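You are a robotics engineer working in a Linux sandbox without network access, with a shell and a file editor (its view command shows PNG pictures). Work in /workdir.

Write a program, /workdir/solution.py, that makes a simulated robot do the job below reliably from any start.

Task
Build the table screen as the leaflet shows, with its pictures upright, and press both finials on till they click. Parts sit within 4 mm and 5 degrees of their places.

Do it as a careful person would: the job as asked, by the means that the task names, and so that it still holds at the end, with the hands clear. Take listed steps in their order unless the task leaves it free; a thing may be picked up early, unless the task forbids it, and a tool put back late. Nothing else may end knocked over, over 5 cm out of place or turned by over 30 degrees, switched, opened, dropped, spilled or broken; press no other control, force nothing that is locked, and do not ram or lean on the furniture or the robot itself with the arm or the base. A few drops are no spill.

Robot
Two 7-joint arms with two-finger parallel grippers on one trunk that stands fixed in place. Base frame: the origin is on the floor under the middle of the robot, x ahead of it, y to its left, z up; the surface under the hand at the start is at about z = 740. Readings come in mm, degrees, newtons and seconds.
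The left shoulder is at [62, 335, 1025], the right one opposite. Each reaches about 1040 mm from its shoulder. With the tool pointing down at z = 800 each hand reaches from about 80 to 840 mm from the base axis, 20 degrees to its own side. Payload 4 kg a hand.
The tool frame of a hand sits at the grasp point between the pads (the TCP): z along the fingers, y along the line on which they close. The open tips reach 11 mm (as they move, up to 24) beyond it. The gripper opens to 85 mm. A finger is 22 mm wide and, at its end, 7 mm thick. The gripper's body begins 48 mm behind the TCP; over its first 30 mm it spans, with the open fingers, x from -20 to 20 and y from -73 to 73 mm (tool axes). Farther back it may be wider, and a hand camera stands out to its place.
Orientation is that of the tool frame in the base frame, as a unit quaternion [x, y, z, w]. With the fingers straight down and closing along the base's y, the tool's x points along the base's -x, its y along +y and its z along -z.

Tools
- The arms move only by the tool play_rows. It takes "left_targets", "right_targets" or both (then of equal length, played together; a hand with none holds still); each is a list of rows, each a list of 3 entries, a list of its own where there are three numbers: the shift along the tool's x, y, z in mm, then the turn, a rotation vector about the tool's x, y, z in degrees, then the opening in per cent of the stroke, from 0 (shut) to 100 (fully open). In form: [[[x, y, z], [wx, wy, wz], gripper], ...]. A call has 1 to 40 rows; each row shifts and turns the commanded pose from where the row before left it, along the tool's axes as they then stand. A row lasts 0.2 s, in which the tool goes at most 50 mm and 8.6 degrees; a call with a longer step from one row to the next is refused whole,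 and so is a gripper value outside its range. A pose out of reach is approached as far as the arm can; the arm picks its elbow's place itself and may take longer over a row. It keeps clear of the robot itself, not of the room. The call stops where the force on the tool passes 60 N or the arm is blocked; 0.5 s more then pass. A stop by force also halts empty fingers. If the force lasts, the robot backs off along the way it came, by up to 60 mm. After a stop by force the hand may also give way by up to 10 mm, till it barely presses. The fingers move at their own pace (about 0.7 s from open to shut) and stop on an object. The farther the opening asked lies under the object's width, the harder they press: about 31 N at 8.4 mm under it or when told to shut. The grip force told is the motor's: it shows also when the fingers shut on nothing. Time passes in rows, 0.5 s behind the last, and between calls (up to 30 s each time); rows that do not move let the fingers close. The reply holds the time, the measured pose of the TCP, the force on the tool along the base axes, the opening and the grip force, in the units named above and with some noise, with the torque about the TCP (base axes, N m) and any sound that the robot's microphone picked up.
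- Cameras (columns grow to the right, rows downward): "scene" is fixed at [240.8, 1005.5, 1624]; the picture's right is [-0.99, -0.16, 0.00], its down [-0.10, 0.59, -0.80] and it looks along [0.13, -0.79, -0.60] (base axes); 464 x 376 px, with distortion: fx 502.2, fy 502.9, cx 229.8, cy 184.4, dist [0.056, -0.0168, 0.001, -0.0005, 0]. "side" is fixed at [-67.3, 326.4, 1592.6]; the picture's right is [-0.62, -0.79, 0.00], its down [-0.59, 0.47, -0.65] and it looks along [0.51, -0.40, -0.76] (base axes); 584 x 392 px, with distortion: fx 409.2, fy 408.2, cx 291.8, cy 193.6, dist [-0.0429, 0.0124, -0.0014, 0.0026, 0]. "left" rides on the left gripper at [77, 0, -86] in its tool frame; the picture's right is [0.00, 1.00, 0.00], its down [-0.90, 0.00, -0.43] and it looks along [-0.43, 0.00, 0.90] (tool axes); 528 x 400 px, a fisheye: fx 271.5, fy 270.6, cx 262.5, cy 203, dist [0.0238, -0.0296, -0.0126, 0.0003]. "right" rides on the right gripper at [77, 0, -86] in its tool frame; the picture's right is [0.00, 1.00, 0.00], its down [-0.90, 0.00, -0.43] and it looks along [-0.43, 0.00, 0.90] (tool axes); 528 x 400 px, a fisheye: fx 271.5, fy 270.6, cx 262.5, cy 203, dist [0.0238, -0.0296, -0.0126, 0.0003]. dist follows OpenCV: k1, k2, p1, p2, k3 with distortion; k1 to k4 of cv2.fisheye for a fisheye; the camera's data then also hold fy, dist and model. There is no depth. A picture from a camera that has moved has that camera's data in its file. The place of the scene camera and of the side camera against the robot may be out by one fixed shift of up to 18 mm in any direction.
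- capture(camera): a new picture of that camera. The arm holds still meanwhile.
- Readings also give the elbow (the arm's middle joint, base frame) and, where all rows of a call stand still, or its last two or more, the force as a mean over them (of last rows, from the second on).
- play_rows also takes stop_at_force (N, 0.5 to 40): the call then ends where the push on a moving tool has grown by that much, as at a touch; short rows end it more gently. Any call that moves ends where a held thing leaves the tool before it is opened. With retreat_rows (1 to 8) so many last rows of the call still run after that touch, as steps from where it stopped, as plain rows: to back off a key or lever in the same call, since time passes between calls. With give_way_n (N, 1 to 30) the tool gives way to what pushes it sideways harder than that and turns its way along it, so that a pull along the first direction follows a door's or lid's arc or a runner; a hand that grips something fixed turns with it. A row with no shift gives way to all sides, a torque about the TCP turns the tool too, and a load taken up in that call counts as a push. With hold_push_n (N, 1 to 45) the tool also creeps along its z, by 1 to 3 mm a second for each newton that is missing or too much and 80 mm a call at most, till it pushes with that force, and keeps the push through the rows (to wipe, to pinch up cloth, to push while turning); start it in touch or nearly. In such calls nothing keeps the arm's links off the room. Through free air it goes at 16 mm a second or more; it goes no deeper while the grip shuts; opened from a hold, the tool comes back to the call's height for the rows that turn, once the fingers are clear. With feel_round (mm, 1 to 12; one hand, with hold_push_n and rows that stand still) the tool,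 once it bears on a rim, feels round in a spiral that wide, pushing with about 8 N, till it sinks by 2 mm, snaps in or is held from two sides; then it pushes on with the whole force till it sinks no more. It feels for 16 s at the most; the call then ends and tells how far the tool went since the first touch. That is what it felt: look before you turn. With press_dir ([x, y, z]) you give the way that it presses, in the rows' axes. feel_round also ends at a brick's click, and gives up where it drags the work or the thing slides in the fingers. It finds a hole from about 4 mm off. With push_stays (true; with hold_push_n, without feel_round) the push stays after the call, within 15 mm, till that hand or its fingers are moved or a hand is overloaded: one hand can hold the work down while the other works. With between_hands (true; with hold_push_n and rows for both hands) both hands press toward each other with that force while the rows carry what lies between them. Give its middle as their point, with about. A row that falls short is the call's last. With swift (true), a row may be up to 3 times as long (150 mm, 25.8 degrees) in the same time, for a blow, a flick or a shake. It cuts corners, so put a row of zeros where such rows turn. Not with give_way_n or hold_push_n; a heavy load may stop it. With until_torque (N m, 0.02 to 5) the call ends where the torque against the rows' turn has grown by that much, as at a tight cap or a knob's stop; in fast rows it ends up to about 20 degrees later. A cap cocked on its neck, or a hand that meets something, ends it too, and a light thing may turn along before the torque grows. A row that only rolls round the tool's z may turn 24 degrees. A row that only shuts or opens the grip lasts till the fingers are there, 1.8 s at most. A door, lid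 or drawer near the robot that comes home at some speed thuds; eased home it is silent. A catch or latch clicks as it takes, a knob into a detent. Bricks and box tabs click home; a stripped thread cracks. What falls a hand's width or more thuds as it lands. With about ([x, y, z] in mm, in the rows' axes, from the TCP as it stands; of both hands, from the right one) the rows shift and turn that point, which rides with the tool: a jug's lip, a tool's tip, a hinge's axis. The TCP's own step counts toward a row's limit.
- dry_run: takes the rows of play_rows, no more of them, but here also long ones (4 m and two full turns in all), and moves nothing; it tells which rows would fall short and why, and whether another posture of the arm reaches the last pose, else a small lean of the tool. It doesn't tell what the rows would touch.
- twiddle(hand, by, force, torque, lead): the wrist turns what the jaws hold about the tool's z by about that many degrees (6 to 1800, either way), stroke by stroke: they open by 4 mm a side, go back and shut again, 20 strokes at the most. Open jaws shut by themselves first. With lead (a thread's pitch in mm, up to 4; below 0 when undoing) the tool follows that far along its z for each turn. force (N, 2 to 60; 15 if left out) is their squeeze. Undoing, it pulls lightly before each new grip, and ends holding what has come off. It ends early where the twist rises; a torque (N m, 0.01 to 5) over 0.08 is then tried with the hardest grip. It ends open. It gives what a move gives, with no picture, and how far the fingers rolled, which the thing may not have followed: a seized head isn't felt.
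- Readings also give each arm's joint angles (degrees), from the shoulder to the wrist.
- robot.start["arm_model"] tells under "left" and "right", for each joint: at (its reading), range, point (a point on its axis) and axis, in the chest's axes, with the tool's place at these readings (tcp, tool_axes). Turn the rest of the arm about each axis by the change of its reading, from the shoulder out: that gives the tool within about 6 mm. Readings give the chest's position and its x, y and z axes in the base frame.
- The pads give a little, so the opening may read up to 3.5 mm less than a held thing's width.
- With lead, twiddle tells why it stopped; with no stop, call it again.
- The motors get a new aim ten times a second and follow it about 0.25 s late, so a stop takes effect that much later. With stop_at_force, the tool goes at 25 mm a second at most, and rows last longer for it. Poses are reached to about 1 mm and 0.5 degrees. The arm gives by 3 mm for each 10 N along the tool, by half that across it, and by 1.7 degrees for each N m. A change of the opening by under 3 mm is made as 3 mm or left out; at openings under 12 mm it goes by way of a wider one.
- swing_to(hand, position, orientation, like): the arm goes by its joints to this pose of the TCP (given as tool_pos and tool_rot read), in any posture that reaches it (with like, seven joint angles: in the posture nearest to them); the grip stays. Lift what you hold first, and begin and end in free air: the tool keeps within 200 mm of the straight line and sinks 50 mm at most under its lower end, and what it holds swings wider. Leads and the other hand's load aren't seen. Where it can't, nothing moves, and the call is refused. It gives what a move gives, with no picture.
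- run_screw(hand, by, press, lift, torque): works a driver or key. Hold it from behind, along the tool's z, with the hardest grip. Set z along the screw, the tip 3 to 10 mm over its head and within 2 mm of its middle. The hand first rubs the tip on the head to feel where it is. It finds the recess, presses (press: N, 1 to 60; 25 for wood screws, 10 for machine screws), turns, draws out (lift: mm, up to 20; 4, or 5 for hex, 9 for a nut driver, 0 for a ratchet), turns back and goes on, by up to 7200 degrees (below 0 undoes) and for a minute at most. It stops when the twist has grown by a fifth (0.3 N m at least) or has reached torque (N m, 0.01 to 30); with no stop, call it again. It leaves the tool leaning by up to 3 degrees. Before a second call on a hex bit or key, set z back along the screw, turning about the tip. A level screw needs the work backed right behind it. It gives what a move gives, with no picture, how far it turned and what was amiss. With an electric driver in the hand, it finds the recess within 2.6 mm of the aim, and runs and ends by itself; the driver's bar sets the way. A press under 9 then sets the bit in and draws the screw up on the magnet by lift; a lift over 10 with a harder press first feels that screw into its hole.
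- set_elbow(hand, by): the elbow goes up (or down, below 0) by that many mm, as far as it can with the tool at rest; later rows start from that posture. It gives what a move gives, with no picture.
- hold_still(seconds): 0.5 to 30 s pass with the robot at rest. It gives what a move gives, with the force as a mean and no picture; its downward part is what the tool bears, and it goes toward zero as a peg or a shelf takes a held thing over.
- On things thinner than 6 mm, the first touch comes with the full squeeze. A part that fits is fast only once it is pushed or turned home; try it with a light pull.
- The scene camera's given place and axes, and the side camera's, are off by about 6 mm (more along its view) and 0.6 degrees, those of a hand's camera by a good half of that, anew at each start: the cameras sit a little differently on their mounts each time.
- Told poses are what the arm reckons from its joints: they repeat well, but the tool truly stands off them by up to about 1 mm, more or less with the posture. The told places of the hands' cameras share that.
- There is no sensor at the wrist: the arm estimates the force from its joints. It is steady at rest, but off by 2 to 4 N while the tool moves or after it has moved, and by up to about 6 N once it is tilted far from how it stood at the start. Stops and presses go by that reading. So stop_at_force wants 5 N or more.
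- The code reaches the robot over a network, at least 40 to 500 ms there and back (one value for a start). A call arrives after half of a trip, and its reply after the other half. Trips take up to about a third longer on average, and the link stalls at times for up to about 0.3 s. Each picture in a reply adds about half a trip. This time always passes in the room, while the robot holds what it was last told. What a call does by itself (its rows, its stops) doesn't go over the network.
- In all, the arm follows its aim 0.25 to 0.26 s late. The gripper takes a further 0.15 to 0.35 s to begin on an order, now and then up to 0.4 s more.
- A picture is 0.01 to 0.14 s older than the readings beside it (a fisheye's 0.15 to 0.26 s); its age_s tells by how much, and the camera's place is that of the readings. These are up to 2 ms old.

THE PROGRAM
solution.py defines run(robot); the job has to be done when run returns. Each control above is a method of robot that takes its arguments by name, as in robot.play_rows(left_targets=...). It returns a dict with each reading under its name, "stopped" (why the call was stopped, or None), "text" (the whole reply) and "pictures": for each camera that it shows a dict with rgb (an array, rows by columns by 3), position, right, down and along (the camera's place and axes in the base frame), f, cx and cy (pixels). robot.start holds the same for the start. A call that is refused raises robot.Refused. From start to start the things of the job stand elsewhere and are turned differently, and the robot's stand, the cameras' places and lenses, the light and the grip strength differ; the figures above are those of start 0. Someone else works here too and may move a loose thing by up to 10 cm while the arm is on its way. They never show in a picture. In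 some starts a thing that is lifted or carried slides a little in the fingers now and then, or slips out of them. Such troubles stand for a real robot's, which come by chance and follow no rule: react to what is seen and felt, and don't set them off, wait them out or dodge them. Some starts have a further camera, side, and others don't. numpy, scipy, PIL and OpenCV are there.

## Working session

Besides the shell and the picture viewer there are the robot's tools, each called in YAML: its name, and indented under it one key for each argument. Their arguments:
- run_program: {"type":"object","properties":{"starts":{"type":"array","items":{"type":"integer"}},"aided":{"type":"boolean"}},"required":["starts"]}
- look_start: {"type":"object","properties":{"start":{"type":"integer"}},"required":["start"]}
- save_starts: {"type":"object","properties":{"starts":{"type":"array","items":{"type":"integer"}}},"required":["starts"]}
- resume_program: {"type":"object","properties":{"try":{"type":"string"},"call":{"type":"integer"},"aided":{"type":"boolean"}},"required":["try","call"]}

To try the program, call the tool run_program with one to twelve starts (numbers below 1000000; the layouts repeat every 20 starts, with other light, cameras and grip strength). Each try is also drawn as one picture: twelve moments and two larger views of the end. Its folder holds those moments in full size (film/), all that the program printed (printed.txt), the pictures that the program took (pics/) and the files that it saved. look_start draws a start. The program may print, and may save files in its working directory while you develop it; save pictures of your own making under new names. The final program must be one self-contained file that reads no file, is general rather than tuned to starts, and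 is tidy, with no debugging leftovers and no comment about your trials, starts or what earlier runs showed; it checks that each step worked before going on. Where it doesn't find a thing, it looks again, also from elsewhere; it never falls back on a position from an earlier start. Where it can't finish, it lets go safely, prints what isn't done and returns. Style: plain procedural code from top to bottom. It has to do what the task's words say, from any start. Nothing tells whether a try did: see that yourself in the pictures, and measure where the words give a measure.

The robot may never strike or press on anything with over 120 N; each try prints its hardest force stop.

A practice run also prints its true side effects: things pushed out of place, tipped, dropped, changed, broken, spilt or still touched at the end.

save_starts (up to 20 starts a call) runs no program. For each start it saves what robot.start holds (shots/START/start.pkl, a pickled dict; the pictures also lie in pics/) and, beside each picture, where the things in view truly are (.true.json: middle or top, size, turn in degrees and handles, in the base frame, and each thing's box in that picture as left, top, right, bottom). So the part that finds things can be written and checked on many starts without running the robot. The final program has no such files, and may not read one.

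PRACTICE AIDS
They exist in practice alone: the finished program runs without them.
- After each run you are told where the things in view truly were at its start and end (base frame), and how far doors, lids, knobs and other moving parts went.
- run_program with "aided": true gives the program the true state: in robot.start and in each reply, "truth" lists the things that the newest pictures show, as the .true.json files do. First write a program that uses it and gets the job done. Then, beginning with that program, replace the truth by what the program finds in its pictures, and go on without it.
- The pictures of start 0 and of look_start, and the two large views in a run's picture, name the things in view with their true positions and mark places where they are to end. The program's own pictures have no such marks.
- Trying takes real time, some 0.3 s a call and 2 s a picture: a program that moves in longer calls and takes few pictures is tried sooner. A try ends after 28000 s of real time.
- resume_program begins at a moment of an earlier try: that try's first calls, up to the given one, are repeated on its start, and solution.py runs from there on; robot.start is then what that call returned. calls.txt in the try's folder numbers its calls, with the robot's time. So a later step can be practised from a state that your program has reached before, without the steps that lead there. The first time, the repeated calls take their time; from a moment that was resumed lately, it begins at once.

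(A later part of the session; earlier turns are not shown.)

View /workdir/runs/024_start69/film.png

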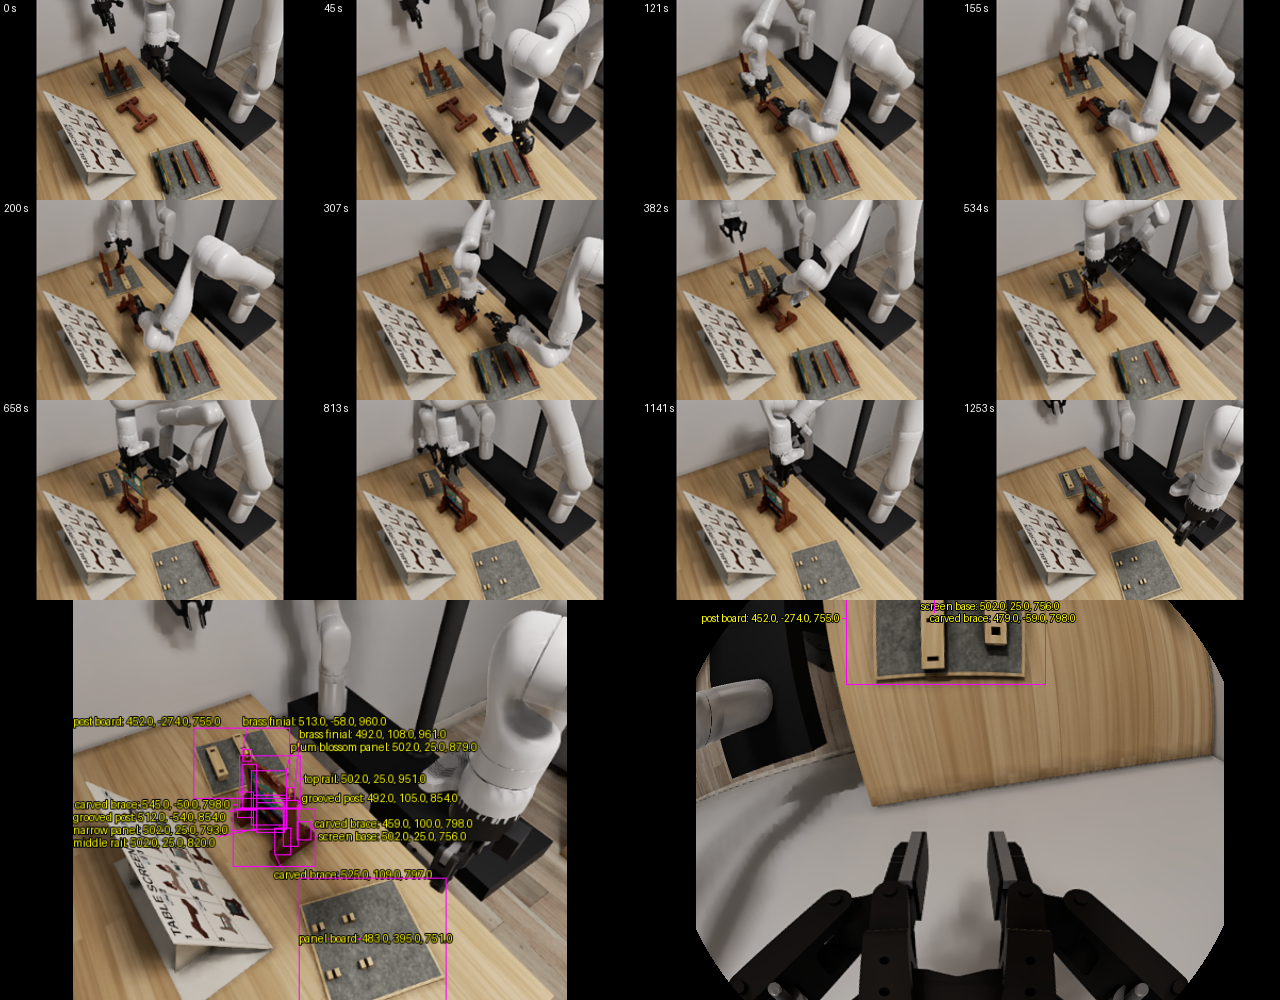

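```bash
cd /workdir; export OMP_NUM_THREADS=1; cat > tools/t20.py <<'E'
"""moves that fell short silently, and how near the hands were"""
import sys; sys.path.insert(0,'/workdir/tools')
from dbg import *
m=module()
def seg(a,b,back=310):
    p=np.linspace(a[:3,3],a[:3,3]-back*a[:3,2],32); q=np.linspace(b[:3,3],b[:3,3]-back*b[:3,2],32)
    d=np.linalg.norm(p[:,None]-q,axis=2); i,j=np.unravel_index(d.argmin(),d.shape); return round(d.min()),i*10,j*10
near=[]
for d in sorted(glob.glob('runs/02[0345]_*')):
    if not os.path.exists(d+'/log.pkl'): continue
    L=pickle.load(open(d+'/log.pkl','rb')); m.set_up_arms(L[0][2]); cmd={h:m.arms[h]['pose'] for h in m.HANDS}
    for i,(n,k,o) in enumerate(L[1:],1):
        if not isinstance(o,dict) or n=='capture': continue
        m.take_readings(o)
        h=k.get('hand') or ('left' if 'left_targets' in k else 'right' if 'right_targets' in k else None)
        if not h: continue
        A=m.arms[h]; B=m.arms[m.OTHER[h]]
        if n=='swing_to': cmd[h]=A['pose']; continue
        for r in k[h+'_targets']: cmd[h]=cmd[h]@m.nudge(np.r_[r[0],r[1]])
        if o['stopped']:
            if 'row\'s line' not in o['stopped'] and 'left the tool' not in o['stopped']: print(d,i,'STOP',o['stopped'][:100])
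            cmd[h]=A['pose']; continue
        g=m.gap(cmd[h],A['pose'])[0]-0.3*np.linalg.norm(A['force']); s=seg(A['pose'],B['pose'])
        dist=lambda: [[round(m.distance_between(a,b,200)) for b in m.arm_parts(m.OTHER[h])] for a in m.arm_parts(h)]
        if g>2.8: print(d,i,h,'short',round(g,1),s,dist(),A['joints'].round(),[l for l in o['text'].split('\n') if not l.startswith(('time_s','left','right','chest')) and l.strip()])
        elif s[0]<125: near.append((s,d[-11:],i,dist()[2][2]))
for x in sorted(near)[:40]: print(x)
print(len(near))
E
python3 tools/t20.py 2>&1 | cut -c1-260 | tail -90
```

```text
runs/024_start64 449 right short 11.2 (117, np.int64(0), np.int64(0)) [[200, 200, 200], [200, 200, 199], [200, 200, 73]] [  4.  60.  -2.  93. 103. -96. -27.] []
runs/024_start64 519 right short 5.4 (105, np.int64(0), np.int64(0)) [[200, 200, 200], [145, 200, 193], [167, 200, 45]] [  70.   44.   -2.  108.  117.   61. -154.] []
runs/024_start64 523 right short 8.8 (106, np.int64(0), np.int64(0)) [[200, 200, 200], [144, 200, 194], [166, 200, 45]] [  70.   44.   -3.  108.  116.   61. -154.] ['heard: snap']
runs/024_start64 524 right short 13.1 (106, np.int64(0), np.int64(0)) [[200, 200, 200], [144, 200, 194], [165, 200, 45]] [  70.   44.   -3.  108.  116.   61. -154.] []
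runs/024_start65 156 right short 3.8 (104, np.int64(0), np.int64(0)) [[200, 200, 200], [200, 200, 167], [200, 192, 40]] [33. 55. -4. 59. -1. 65. 70.] []
runs/024_start65 195 right short 3.3 (101, np.int64(0), np.int64(0)) [[200, 200, 200], [200, 200, 160], [200, 186, 36]] [35. 55. -4. 58.  1. 66. 69.] []
runs/024_start65 552 left short 2.9 (106, np.int64(10), np.int64(0)) [[200, 200, 200], [200, 200, 169], [200, 200, 34]] [ 33.  37.  -2.  70.  -2.  75. -50.] []
runs/024_start65 553 left short 3.8 (106, np.int64(10), np.int64(0)) [[200, 200, 200], [200, 200, 168], [200, 200, 32]] [ 33.  37.  -2.  70.  -2.  75. -50.] []
runs/024_start65 605 right short 3.9 (119, np.int64(0), np.int64(0)) [[200, 200, 200], [200, 200, 200], [200, 200, 61]] [ -4.  67.  -8. 104. -76. 100. -11.] ['heard: snap']
runs/024_start65 606 right short 7.3 (119, np.int64(0), np.int64(0)) [[200, 200, 200], [200, 200, 200], [200, 200, 59]] [ -5.  67.  -8. 104. -76.  99. -11.] []
runs/024_start65 655 right short 5.4 (119, np.int64(0), np.int64(0)) [[200, 200, 200], [200, 200, 200], [200, 200, 59]] [  2.  69.  -3.  68. -82.  98. 138.] []
runs/024_start65 659 right short 9.1 (120, np.int64(0), np.int64(0)) [[200, 200, 200], [200, 200, 200], [200, 200, 60]] [  3.  69.  -2.  69. -83.  98. 138.] ['heard: snap']
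runs/024_start65 660 right short 14.8 (120, np.int64(0), np.int64(0)) [[200, 200, 200], [200, 200, 200], [200, 200, 58]] [  3.  69.  -2.  69. -82.  98. 138.] []
runs/024_start66 491 right short 4.8 (160, np.int64(0), np.int64(0)) [[200, 200, 200], [200, 200, 200], [200, 200, 86]] [ -4.  57.  -5. 106. -62.  96. 164.] []
runs/024_start66 569 right short 5.2 (112, np.int64(0), np.int64(0)) [[200, 200, 200], [200, 200, 200], [200, 200, 58]] [ 12.  54.  -4.  84. -70.  85. 138.] []
runs/024_start66 573 right short 7.6 (115, np.int64(0), np.int64(0)) [[200, 200, 200], [200, 200, 200], [200, 200, 58]] [ 12.  56.  -5.  84. -70.  86. 140.] ['heard: snap']
runs/024_start66 574 right short 10.8 (115, np.int64(0), np.int64(0)) [[200, 200, 200], [200, 200, 200], [200, 200, 57]] [ 12.  56.  -5.  84. -70.  86. 139.] []
runs/024_start69 371 left short 5.3 (102, np.int64(0), np.int64(0)) [[77, 71, 177], [132, 123, 200], [200, 200, 40]] [  35.   36.    1.   77.   -0.   67. -131.] []
runs/024_start69 529 right short 3.8 (112, np.int64(0), np.int64(0)) [[200, 200, 190], [200, 200, 198], [200, 200, 53]] [ -8.  62.  -3.  95. -79.  98. -23.] []
runs/024_start69 533 right short 5.5 (117, np.int64(0), np.int64(0)) [[200, 200, 188], [200, 200, 198], [200, 200, 58]] [ -8.  64.  -3.  94. -79.  99. -23.] ['heard: snap']
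runs/024_start69 534 right short 10.8 (117, np.int64(0), np.int64(0)) [[200, 200, 189], [200, 200, 198], [200, 200, 57]] [ -8.  64.  -3.  94. -79.  98. -23.] []
runs/024_start69 614 right short 5.0 (101, np.int64(10), np.int64(0)) [[200, 200, 200], [200, 200, 183], [200, 200, 48]] [47. 48. -1. 45.  4. 89. 49.] []
runs/024_start69 618 right short 7.4 (101, np.int64(10), np.int64(0)) [[200, 200, 200], [200, 200, 181], [200, 200, 48]] [47. 49. -1. 45.  4. 89. 49.] []
runs/024_start70 416 left short 3.4 (865, np.int64(290), np.int64(0)) [[200, 200, 200], [200, 200, 200], [200, 200, 200]] [-11.  50.   2.  83.  -2.  47. -68.] []
runs/024_start70 1098 right short 3.8 (114, np.int64(0), np.int64(0)) [[200, 200, 200], [200, 200, 169], [200, 200, 59]] [  67.   55.  -12.  132.  -71. -100.   -2.] ['heard: snap']
runs/024_start70 1099 right short 8.0 (114, np.int64(0), np.int64(0)) [[200, 200, 200], [200, 200, 169], [200, 200, 59]] [  67.   55.  -12.  132.  -71. -100.   -2.] []
runs/024_start70 1152 right short 4.6 (119, np.int64(0), np.int64(0)) [[200, 200, 186], [200, 200, 200], [200, 200, 59]] [-24.  42.  -2. 112. -59.  84. 156.] []
runs/024_start73 471 right short 4.1 (114, np.int64(0), np.int64(0)) [[200, 200, 200], [200, 200, 200], [200, 200, 54]] [  4.  57.  -4. 114.  75. -87.  -8.] []
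runs/024_start73 475 right short 6.3 (119, np.int64(0), np.int64(0)) [[200, 200, 200], [200, 200, 200], [200, 200, 57]] [  4.  58.  -4. 114.  75. -87.  -7.] ['heard: snap']
runs/024_start73 476 right short 9.9 (118, np.int64(0), np.int64(0)) [[200, 200, 200], [200, 200, 200], [200, 200, 57]] [  4.  58.  -5. 114.  75. -87.  -7.] []
runs/024_start73 525 right short 5.2 (120, np.int64(0), np.int64(0)) [[200, 200, 200], [200, 200, 200], [200, 200, 76]] [ 30.  38.  -2. 132.  52. -68.  -7.] []
runs/024_start73 529 right short 6.7 (122, np.int64(0), np.int64(0)) [[200, 200, 200], [200, 200, 200], [200, 200, 75]] [ 30.  41.  -2. 132.  50. -72.  -4.] ['heard: snap']
runs/024_start73 530 right short 10.7 (123, np.int64(0), np.int64(0)) [[200, 200, 200], [200, 200, 200], [200, 200, 76]] [ 30.  41.  -2. 133.  50. -72.  -4.] []
runs/024_start74 448 right short 3.2 (110, np.int64(0), np.int64(0)) [[200, 200, 200], [200, 200, 198], [200, 200, 52]] [ -2.  54.  -3. 124.  80. -89.  -1.] ['heard: snap']
runs/024_start74 449 right short 6.7 (110, np.int64(0), np.int64(0)) [[200, 200, 200], [200, 200, 199], [200, 200, 52]] [ -2.  54.  -3. 124.  80. -88.  -1.] []
runs/024_start74 516 right short 5.5 (113, np.int64(0), np.int64(0)) [[200, 200, 200], [200, 200, 200], [200, 200, 54]] [ 14.  62.   1.  60. 105. -87. -56.] []
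runs/024_start74 520 right short 10.3 (113, np.int64(0), np.int64(0)) [[200, 200, 200], [200, 200, 200], [200, 200, 54]] [ 14.  62.   1.  60. 105. -87. -57.] ['heard: snap']
runs/024_start74 521 right short 15.8 (113, np.int64(0), np.int64(0)) [[200, 200, 200], [200, 200, 200], [200, 200, 51]] [ 14.  62.   1.  60. 105. -87. -57.] []
runs/024_start77 89 right short 2.9 (134, np.int64(130), np.int64(0)) [[200, 200, 200], [200, 200, 92], [200, 200, 47]] [  44.   46.    3.   82.    4.   59. -141.] []
runs/024_start77 240 right short 3.4 (131, np.int64(0), np.int64(0)) [[200, 200, 200], [126, 163, 200], [143, 160, 33]] [  57.   25.    1.   97.   -0.   59. -152.] []
runs/024_start77 467 right short 4.5 (108, np.int64(0), np.int64(0)) [[200, 200, 200], [200, 200, 200], [200, 200, 52]] [  1.  57.  -4. 120.  81. -90.  -3.] []
runs/024_start77 471 right short 5.8 (112, np.int64(0), np.int64(0)) [[200, 200, 200], [200, 200, 199], [200, 200, 53]] [  1.  56.  -3. 119.  81. -89.  -4.] ['heard: snap']
runs/024_start77 472 right short 10.9 (112, np.int64(0), np.int64(0)) [[200, 200, 200], [200, 200, 200], [200, 200, 53]] [  1.  56.  -4. 119.  82. -88.  -4.] []
runs/024_start77 526 right short 6.6 (114, np.int64(0), np.int64(0)) [[200, 200, 200], [200, 200, 200], [200, 200, 56]] [ 10.  43.  -2. 120. -74.  81. 163.] []
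runs/024_start78 241 right short 3.4 (113, np.int64(20), np.int64(0)) [[200, 200, 192], [200, 180, 158], [200, 148, 38]] [36. 42. -1. 67. -0. 71. 62.] []
runs/024_start78 457 right short 5.6 (121, np.int64(0), np.int64(0)) [[200, 200, 200], [200, 200, 200], [200, 200, 61]] [  1.  61.  -3. 108. -70.  99. -12.] []
runs/024_start78 529 right short 4.9 (114, np.int64(0), np.int64(0)) [[200, 200, 200], [200, 200, 198], [200, 200, 51]] [  2.  56.  -2. 109. -98.  88. 166.] []
runs/024_start78 533 right short 6.4 (118, np.int64(0), np.int64(0)) [[200, 200, 200], [200, 200, 196], [200, 200, 54]] [  2.  56.  -1. 109. -98.  87. 165.] ['heard: snap']
runs/024_start78 534 right short 11.6 (118, np.int64(0), np.int64(0)) [[200, 200, 200], [200, 200, 196], [200, 200, 54]] [  2.  56.  -1. 109. -98.  87. 165.] []
((59, np.int64(0), np.int64(0)), '023_start40', 408, 14)
((59, np.int64(0), np.int64(0)), '023_start40', 409, 16)
((60, np.int64(0), np.int64(0)), '023_start40', 410, 15)
((61, np.int64(0), np.int64(0)), '023_start52', 362, 16)
((61, np.int64(0), np.int64(0)), '023_start52', 363, 18)
((61, np.int64(0), np.int64(0)), '023_start52', 364, 16)
((68, np.int64(0), np.int64(0)), '023_start45', 540, 24)
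((68, np.int64(0), np.int64(0)), '023_start45', 541, 26)
((68, np.int64(0), np.int64(0)), '023_start45', 542, 25)
((70, np.int64(0), np.int64(0)), '020_start32', 513, 26)
((70, np.int64(0), np.int64(0)), '023_start47', 510, 26)
((70, np.int64(0), np.int64(0)), '023_start47', 511, 26)
((70, np.int64(0), np.int64(0)), '023_start47', 512, 26)
((71, np.int64(0), np.int64(0)), '020_start32', 512, 26)
((71, np.int64(0), np.int64(0)), '020_start32', 514, 26)
((72, np.int64(0), np.int64(0)), '023_start40', 407, 21)
((74, np.int64(0), np.int64(0)), '023_start52', 361, 22)
((74, np.int64(0), np.int64(0)), '024_start77', 395, 32)
((74, np.int64(0), np.int64(0)), '024_start77', 396, 31)
((75, np.int64(0), np.int64(0)), '024_start77', 397, 31)
((77, np.int64(0), np.int64(0)), '023_start43', 198, 32)
((77, np.int64(0), np.int64(0)), '023_start43', 199, 29)
((77, np.int64(0), np.int64(0)), '023_start44', 212, 33)
((77, np.int64(0), np.int64(0)), '023_start44', 213, 31)
((77, np.int64(0), np.int64(0)), '023_start45', 539, 28)
((78, np.int64(0), np.int64(0)), '020_start27', 316, 0)
((78, np.int64(0), np.int64(0)), '020_start27', 317, 0)
((78, np.int64(0), np.int64(0)), '020_start27', 318, 0)
((78, np.int64(0), np.int64(0)), '020_start32', 511, 29)
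((79, np.int64(0), np.int64(0)), '023_start47', 509, 30)
((80, np.int64(0), np.int64(0)), '023_start44', 214, 31)
((80, np.int64(0), np.int64(0)), '023_start46', 194, 34)
((80, np.int64(0), np.int64(0)), '023_start46', 195, 31)
((80, np.int64(0), np.int64(0)), '024_start63', 198, 32)
((80, np.int64(0), np.int64(0)), '024_start63', 199, 30)
((80, np.int64(0), np.int64(0)), '024_start66', 197, 32)
((80, np.int64(0), np.int64(0)), '024_start66', 198, 29)
((81, np.int64(0), np.int64(0)), '020_start28', 499, 30)
((81, np.int64(0), np.int64(0)), '023_start43', 194, 31)
((81, np.int64(0), np.int64(0)), '023_start43', 200, 28)
1310
```

```bash
cd /workdir; export OMP_NUM_THREADS=1; python3 tools/calls.py runs/024_start74 500 526 170;  python3 tools/calls.py runs/024_start69 364 378 170; python3 tools/t20.py 2>&1 | grep short | grep -v 024_ | wc -l
```

```text
500 swing r 930.1 [ 13.4  55.5   0.   55.8 106.2 -90.1 -67.9] -> [ 582.5  101.1 1067.7] F [-2.   2.5  0.9] w 17.6 43.3 q [ 14  56   1  56 106 -90 -68] 
501 play_ r 931.1 2r [-57.2   0.   15.3] [0. 0. 0.] g0  -> [ 582.5  100.9 1008.6] F [-1.9  3.5  3. ] w 17.6 43.1 q [ 14  60   1  58 105 -89 -61] 
502 swing l 937.8 [ 14.3   2.5   0.  132.5  62.  -10.7  19.2] -> [ 508.7  162.4 1026.7] F [ 0.   0.9 -1.9] w 85.1 0.1 q [ 11   3  -4 132  58 -10  23] 
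503 hold_still 939.0 [(85.1, [-0.5, 0.5, -1.5]), (17.6, [-1.1, 3.4, 2.0])]
504 capture right
505 capture left
506 play_ r 943.0 1r [ 0.9  1.  -0.1] [-0.5  0.7  0.1] g0 {'stop_at_force': 10} -> [ 583.5  100.8 1009.3] F [-2.5  4.4  1.9] w 17.6 42.5 q [ 14  60   1  59 105 -88 -61] 
507 play_ r 945.5 9r [-24.7   0.    6.2] [0. 0. 0.] g0 {'stop_at_force': 8} -> [583.5 101.3 984.2] F [-2.7  3.7  2.1] w 17.6 42.9 q [ 14  62   1  60 105 -88 -58] 
508 hold_still 946.6 [(85.1, [-0.4, 0.5, -1.5]), (17.6, [-2.8, 3.8, 2.0])]
509 capture right
510 capture left
511 play_ r 948.8 1r [0.4 0.3 0.6] [ 0.  -1.6  0. ] g0 {'stop_at_force': 10} -> [583.6 101.7 984.5] F [-1.2  3.   1.3] w 17.6 43.0 q [ 14  61   1  60 106 -87 -59] 
512 play_ r 951.1 8r [-11.5   0.    3.3] [0. 0. 0.] g0 {'stop_at_force': 7} -> [583.7 101.9 972.2] F [-3.2  2.3  2.5] w 17.6 42.6 q [ 14  62   1  60 105 -87 -58] 
513 hold_still 952.3 [(85.1, [-0.5, 0.5, -1.5]), (17.6, [-3.3, 2.1, 2.5])]
514 capture right
515 capture left
516 play_ r 958.1 18r [-12.1  -0.5   2.9] [0.1 0.3 0. ] g0 {'stop_at_force': 35} -> [583.5 102.3 969.2] F [-2.   2.4 12.8] w 17.6 42.7 q [ 14  62   1  60 105 -87 -56] 
517 hold_still 959.3 [(85.1, [-0.5, 0.5, -1.5]), (17.6, [-1.9, 2.5, 12.9])]
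518 capture right
519 capture left
520 play_ r 964.3 13r [-8.4 -0.6  2.2] [ 0.3 -1.8  0.5] g0 {'stop_at_force': 35} -> [583.7 102.6 968.4] F [-1.7  3.  23.3] w 17.6 43.1 q [ 14  62   1  60 105 -87 -57] ['heard: snap']
521 play_ r 966.1 1r [0 0 0] [0 0 0] g35  -> [583.7 102.6 968.3] F [-3.6  2.6  2. ] w 29.1 0.1 q [ 14  62   1  60 105 -87 -57] 
522 play_ r 967.4 3r [11.5  0.1 -3.3] [0. 0. 0.] g35  -> [582.9 101.5 962.5] F [-2.3  3.6  2.4] w 29.1 0.1 q [ 14  62   2  60 106 -86 -58] 
523 play_ r 969.3 6r [17.4  1.1 -4.4] [-0.1  1.2 -1.1] g35  -> [584.  102.4 981.1] F [-2.6  3.   0.7] w 29.1 0.0 q [ 14  61   2  59 106 -87 -59] 
524 play_ r 972.5 9r [  0.   0. -65.] [0. 0. 0.] g35 {'stop_at_force': 10} -> [604.4  43.5 999.2] F [-2.9  3.4  1.7] w 29.1 0.1 q [  9  61   3  55 108 -94 -61] 
525 hold_still 973.7 [(85.1, [-0.5, 2.1, -1.8]), (29.1, [-3.0, 3.2, 1.8])]
526 capture right
364 capture right
365 play_ l 670.6 40r [-0.1  0.3 79.5] [0. 0. 0.] g0 {'stop_at_force': 8} -> [501.8  26.1 947.5] F [-0.3  0.9  0.6] w 5.6 22.4 q [  35   35    1   76    0   69 -132] 
366 play_ l 673.3 11r [ 0.   0.1 21.9] [-0.1  0.   0. ] g0 {'stop_at_force': 8} -> [502.7  25.9 929.8] F [-1.1  2.4  6.4] w 5.6 22.8 q [  35   36    1   77    0   67 -132] 
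367 hold_still 674.4 [(5.6, [-0.9, 2.2, 6.4]), (84.7, [2.0, -1.7, -1.1])]
368 capture left
369 capture right
370 play_ l 676.4 2r [-1.5 -0.6  1.5] [0.  0.1 0.2] g0 {'stop_at_force': 14} -> [502.8  25.4 929.7] F [-1.1  3.2  9.8] w 5.6 22.8 q [  35   36    1   77    0   66 -132] 
371 play_ l 678.6 1r [0 0 0] [0 0 0] g21  -> [502.8  25.3 929.8] F [0.1 0.8 1.6] w 17.8 0.0 q [  35   36    1   77    0   67 -131] 
372 play_ l 679.8 3r [  0.   0. -12.] [0. 0. 0.] g21  -> [501.   24.9 936.9] F [ 0.2  1.1 -0.9] w 17.8 0.1 q [  35   36    1   77    0   68 -132] 
373 play_ l 680.5 1r [0. 0. 0.] [0. 0. 0.] g21  -> [501.   24.9 936.4] F [ 0.2  1.1 -0.9] w 17.8 0.0 q [  35   36    1   77    0   68 -132] 
374 play_ l 683.7 9r [  0.   0. -65.] [0. 0. 0.] g21 {'stop_at_force': 10} -> [ 501.4   24.3 1001.5] F [0.3 1.3 0.7] w 17.8 0.0 q [  35   33    1   69   -1   78 -131] 
375 hold_still 684.8 [(17.8, [0.0, 1.0, 0.4]), (84.7, [1.9, -1.7, -1.2])]
376 capture left
377 capture right
378 swing l 688.9 [   5.4    8.6   25.   110.5   -4.1   61.8 -158.6] -> [385.2 425.1 981.7] F [0.  0.7 0.7] w 17.8 0.1 q [   7    8   27  111   -5   62 -158] 
76
```

```bash
cd /workdir; export OMP_NUM_THREADS=1; grep -n "plum" runs/024_start61/notes.txt | cut -c1-200 | head; grep -h "fit_part TROUBLE" runs/024_*/notes.txt | sed 's/.*TROUBLE//' | sort | uniq -c; n=$(grep "plum panel slipped" runs/024_start61/notes.txt | head -1 | sed 's/\[\([0-9]*\).*/\1/'); python3 tools/calls.py runs/024_start61 $((n-4)) $((n+1)) 120; grep -B3 -A3 "finial slipped" runs/024_start63/notes.txt | cut -c1-200
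```

```text
1:[27 t81] survey [('base', 0), ('leaflet', 0.85), ('post boa', 0.85), ('panel bo', 0.81), ('post', 0.83), ('post', 0.82), ('plum pan', 0.83), ('narrow p', 0.86), ('brace', 0.84), ('brace', 0.85), ('b
55:[335 t681] close l plum panel [0.64 0.08] 0.92 d [-0.3 -0.6 -0.  -0.  -0.   0.1] E[ 0.7 -0.3  0. ] y-0.2 t0.0/0 
56:[339 t687] grip l plum panel 5.6 cost 0.0
58:[340 t690] fit_part TROUBLE the plum panel slipped out of the left hand
59:[370 t782] survey [('base', 0), ('brace', 0.84), ('brace', 0.85), ('brace', 0.89), ('brace', 0.94), ('post', 0.83), ('post', 0.82), ('narrow p', 0.86), ('middle r', 0.77), ('leaflet', 0.85), ('post
60:[374 t812] close l plum panel [0.82 0.06] 0.92 d [-0.2 -0.8 -0.   0.   0.  -0.1] E[ 0.3 -1.   0. ] y-0.5 t0.0/0 
61:[378 t819] grip l plum panel 5.6 cost 0.0
62:[387 t840] meas l plum panel 1.0 0.79 d [ 0.3 -0.9 -0.9  0.2  0.  -0.1] E[-0.6 -1.  -0.6] y0.1 t0.1/0 | base E[-0.   0.3  0.5] y0.3 t0.1/0 p[-0.1  0. ] p[0.3 0.1]
63:[392 t846] meas l plum panel 1.0 0.78 d [ 0.3 -0.1 -0.1 -0.1 -0.2 -0. ] E[ 0.  -1.6 -1.7] y0.1 t0.3/0 | base E[ 0.1 -0.1  0.4] y0.3 t0.1/0 p[-0.2  0.2] p[0.3 0. ]
64:[397 t852] meas l plum panel 1.0 0.74 d [-0.3 -0.3  0.1 -0.1  0.1  0. ] E[-0.3 -1.7 -0.9] y0.1 t0.2/0 | base E[-0.1 -0.2  0.6] y0.3 t0.0/0 p[-0.2  0. ] p[0.2 0.1]
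      3  no hand can bring the middle rail to its seat
      3  the brace has slid in the fingers
      2  the finial has slid in the fingers
      2  the finial slipped out of the right hand
      3  the left hand has no clear way out
      3  the middle rail slipped out of the left hand
      1  the plum panel has slid in the fingers
      1  the plum panel slipped out of the left hand
      1  the post has slid in the fingers
      1  the top rail slipped out of the left hand
336 play_ l 681.9 1r [-0.7 -0.6  9.6] [ 0.   0.  -0.1] g26  -> [525.5 358.4 904.7] F [ 0.9 -0.2  1. ] w 22.0 0.0 q [ -2  29   2  95  -1  55 -79] 
337 play_ l 684.0 5r [ 0.  0. 35.] [0. 0. 0.] g26 {'stop_at_force': 10} -> [525.6 358.6 869.5] F [ 0.  -1.2  0.3] w 22.0 0.0 q [ -2  32   3  98  -2  50 -78] 
338 play_ l 686.0 7r [ 0.  0. 20.] [0. 0. 0.] g26 {'stop_at_force': 8} -> [525.8 358.  848.8] F [ 2.1 -1.2  1.2] w 22.0 0.0 q [ -2  34   3  99  -2  47 -78] 
339 play_ l 687.3 1r [0 0 0] [0 0 0] g0  -> [525.8 358.  849.2] F [ 2.  -1.3  1.3] w 5.6 32.9 q [ -2  34   3  99  -2  47 -78] 
340 play_ l 689.5 11r [  0.   0. -55.] [0. 0. 0.] g0 {'stop_at_force': 20} -> [525.8 358.4 888.1] F [0.9 0.8 1.3] w 0.0 26.9 q [ -3  31   1  96  -1  53 -79] ['stopped in row 8 (left hand): the held thing left the tool; the commanded pose is now the measured one']
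341 swing l 699.6 [-22.3  11.8   0.   83.1  -0.   85.1 102.3] -> [ 429.3  480.5 1099.7] F [ 0.2 -2.   1.5] w 0.0 27.4 q [-24  12  -2  83   0  85 102] 
[498 t1019] close r finial [1.72 3.04] 0.51 d [-0.  -1.3 -1.2  3.  -0.  -0.1] E[ 0.6 -0.9  0.3] y93.1 t89.0/88 
[502 t1026] grip r finial 17.7 cost 0.0
[503 t1028] stop: stopped in row 6 (right hand): the held thing left the tool; the commanded pose is now the measured one ['stopped in row 6 (right hand): the held thing left the tool; the commanded p
[503 t1028] fit_part TROUBLE the finial slipped out of the right hand
[533 t1100] survey [('base', 0), ('brace', 0.85), ('brace', 0.88), ('brace', 0.83), ('brace', 0.9), ('post', 0.83), ('post', 0.84), ('narrow p', 0.85), ('middle r', 0.65), ('plum pan', 0.88), ('top ra
[542 t1142] around - finial 0.0 0.61 d [ 0.1  1.7  6.  37.8  0.  -0.7] E[ 1.4 -0.2  0.3] y-94.7 t89.0/88 
[546 t1160] close r finial [1.53 2.53] 0.52 d [-0.  -1.3 -0.8  2.5 -0.  -0. ] E[ 0.5 -1.5  0.3] y-97.3 t89.0/88 
```

```bash
cd /workdir; cat > /tmp/p.py <<'EOF'
exec(open('/workdir/tools/ed.py').read())
sub(C,'''    if reply["stopped"] or distance > 4 or angle > 2:
        arm["aim"] = arm["pose"]''','''    if reply["stopped"] or distance > 4 + np.linalg.norm(arm["force"]) or angle > 3:
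        arm["aim"] = arm["pose"]''')
sub(C,'''    """Travels to a pose; if need be the other hand makes way, and this one goes by way of its own side."""
    if travel(robot, hand, goal, then):
        return''','''    """Travels to a pose; if need be the other hand makes way, and this one goes by way of its own side."""
    crowded, alone = (strain(hand, [goal, *then], others)
                      for others in (obstacles(hand), things_about(arms[hand]["held"])))
    if crowded < alone + 2 and travel(robot, hand, goal, then):
        return''')
sub(E,'''"middle rail": [((x, 0, 7), Y, [-Z], 16.5''','''"middle rail": [((x, 0, 7), Y, [-Z, Z], 16.5''')
sub(E,'''    """Opens a little, rises if asked to, and draws back along the fingers."""
    arm = arms[hand]
    arm["held"] = None
''','''    """Stops pressing, opens a little, rises if asked to, and draws back along the fingers."""
    arm = arms[hand]
    arm["held"] = None
    if gap(aimed(hand), where(hand))[0] > 2:
        move(robot, hand, where(hand), 4)
''')
cut(F,'def slide_home','def check_seat','''def slide_home(robot, hand, item, seat, drop):
    for force, beyond in ((8, 1.5), (14, 6), (20, 11)):
        move(robot, hand, tool_over(hand, seat, drop or -beyond), 2, stop_at_force=force)
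        if height_left(item, seat) < drop + 2.5:
            return
        measure_in_hand(robot, hand, item)


def press_till_click(robot, hand, seat):
    """The arm gives under load, so the hand is sent further and further beyond the seat."""
    for beyond in range(7, 40, 5):
        move(robot, hand, tool_over(hand, seat, -beyond), 1, stop_at_force=20)
        if clicked():
            return
        if arms[hand]["force"][2] > 36:
            break
    raise Trouble("the finial does not click")


''')
sub(F,'press_till_click(robot, hand, item, seat)','press_till_click(robot, hand, seat)')
EOF
python3 /tmp/p.py; cat tools/ed.py; grep -n "except Trouble" -A4 src/f_building.py | head -20; grep -h "snap" runs/02[034]_*/notes.txt | sed 's/.*\] \[\[//' | tr -d '[]' | awk -F, '{a=$3>$6?$3:$6; print a+0}' | sort -n | tr '\n' ' '
```

```text
def sub(p,a,b):
    s=open(p).read(); assert s.count(a)==1,(p,a,s.count(a)); open(p,'w').write(s.replace(a,b))
def cut(p,a,b,new):
    s=open(p).read(); i=s.index(a); j=s.index(b,i) if b else len(s); open(p,'w').write(s[:i]+new+s[j:])
A,B,C,D,E,F=['/workdir/src/'+n for n in('a_shapes.py','b_vision.py','c_motion.py','d_finding.py','e_grasping.py','f_building.py')]
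321:    except Trouble:
322-        if arms[hand]["held"] and height_left(item, seat) < ARRIVAL[kind]:
323-            move(robot, hand, shift(z=ARRIVAL[kind] - height_left(item, seat)) @ aimed(hand), 3, stop_at_force=10)
324-        raise
325-    failed_seatings[hand].pop()
12.1 12.5 12.9 13.1 13.1 13.6 13.7 13.7 14.3 14.5 14.6 14.6 14.7 14.8 14.9 15 15.1 15.3 15.6 15.6 16.1 16.7 16.7 16.7 16.7 16.7 16.8 17 17 17.3 17.5 17.5 17.7 18 18 18.2 18.3 18.3 19.3 19.5 19.9 20.1 20.1 21.2 21.6 21.8 21.8 21.8 23.1 23.3 24.7 25.6 26.4 
```

```bash
cd /workdir; cat > /tmp/p.py <<'EOF'
exec(open('/workdir/tools/ed.py').read())
sub(E,'''def let_go(robot, hand, opening=None, rise=0):
    """Stops pressing, opens a little, rises if asked to, and draws back along the fingers."""
    arm = arms[hand]
    arm["held"] = None
    if gap(aimed(hand), where(hand))[0] > 2:
        move(robot, hand, where(hand), 4)
''','''def stop_pressing(robot, hand):
    if gap(aimed(hand), where(hand))[0] > 2:
        move(robot, hand, where(hand), 4)


def let_go(robot, hand, opening=None, rise=0):
    """Opens a little, rises if asked to, and draws back along the fingers."""
    arm = arms[hand]
    arm["held"] = None
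    stop_pressing(robot, hand)
''')
sub(F,'''    except Trouble:
        if arms[hand]["held"] and''','''    except Trouble:
        stop_pressing(robot, hand)
        if arms[hand]["held"] and''')
sub('/workdir/tools/drop.py',"'plum panel': 0.0","'plum panel': 0.6")
EOF
python3 /tmp/p.py; export OMP_NUM_THREADS=1; cat tools/mockall.sh; tools/build.sh tools/drop.py
```

```text
#!/bin/bash
cd /workdir; export OMP_NUM_THREADS=1 OPENBLAS_NUM_THREADS=1
echo ${@:-$(seq 0 19)} | tr ' ' '\n' | xargs -P 2 -n 1 python3 tools/mock.py 2>&1
2084 solution.py
```

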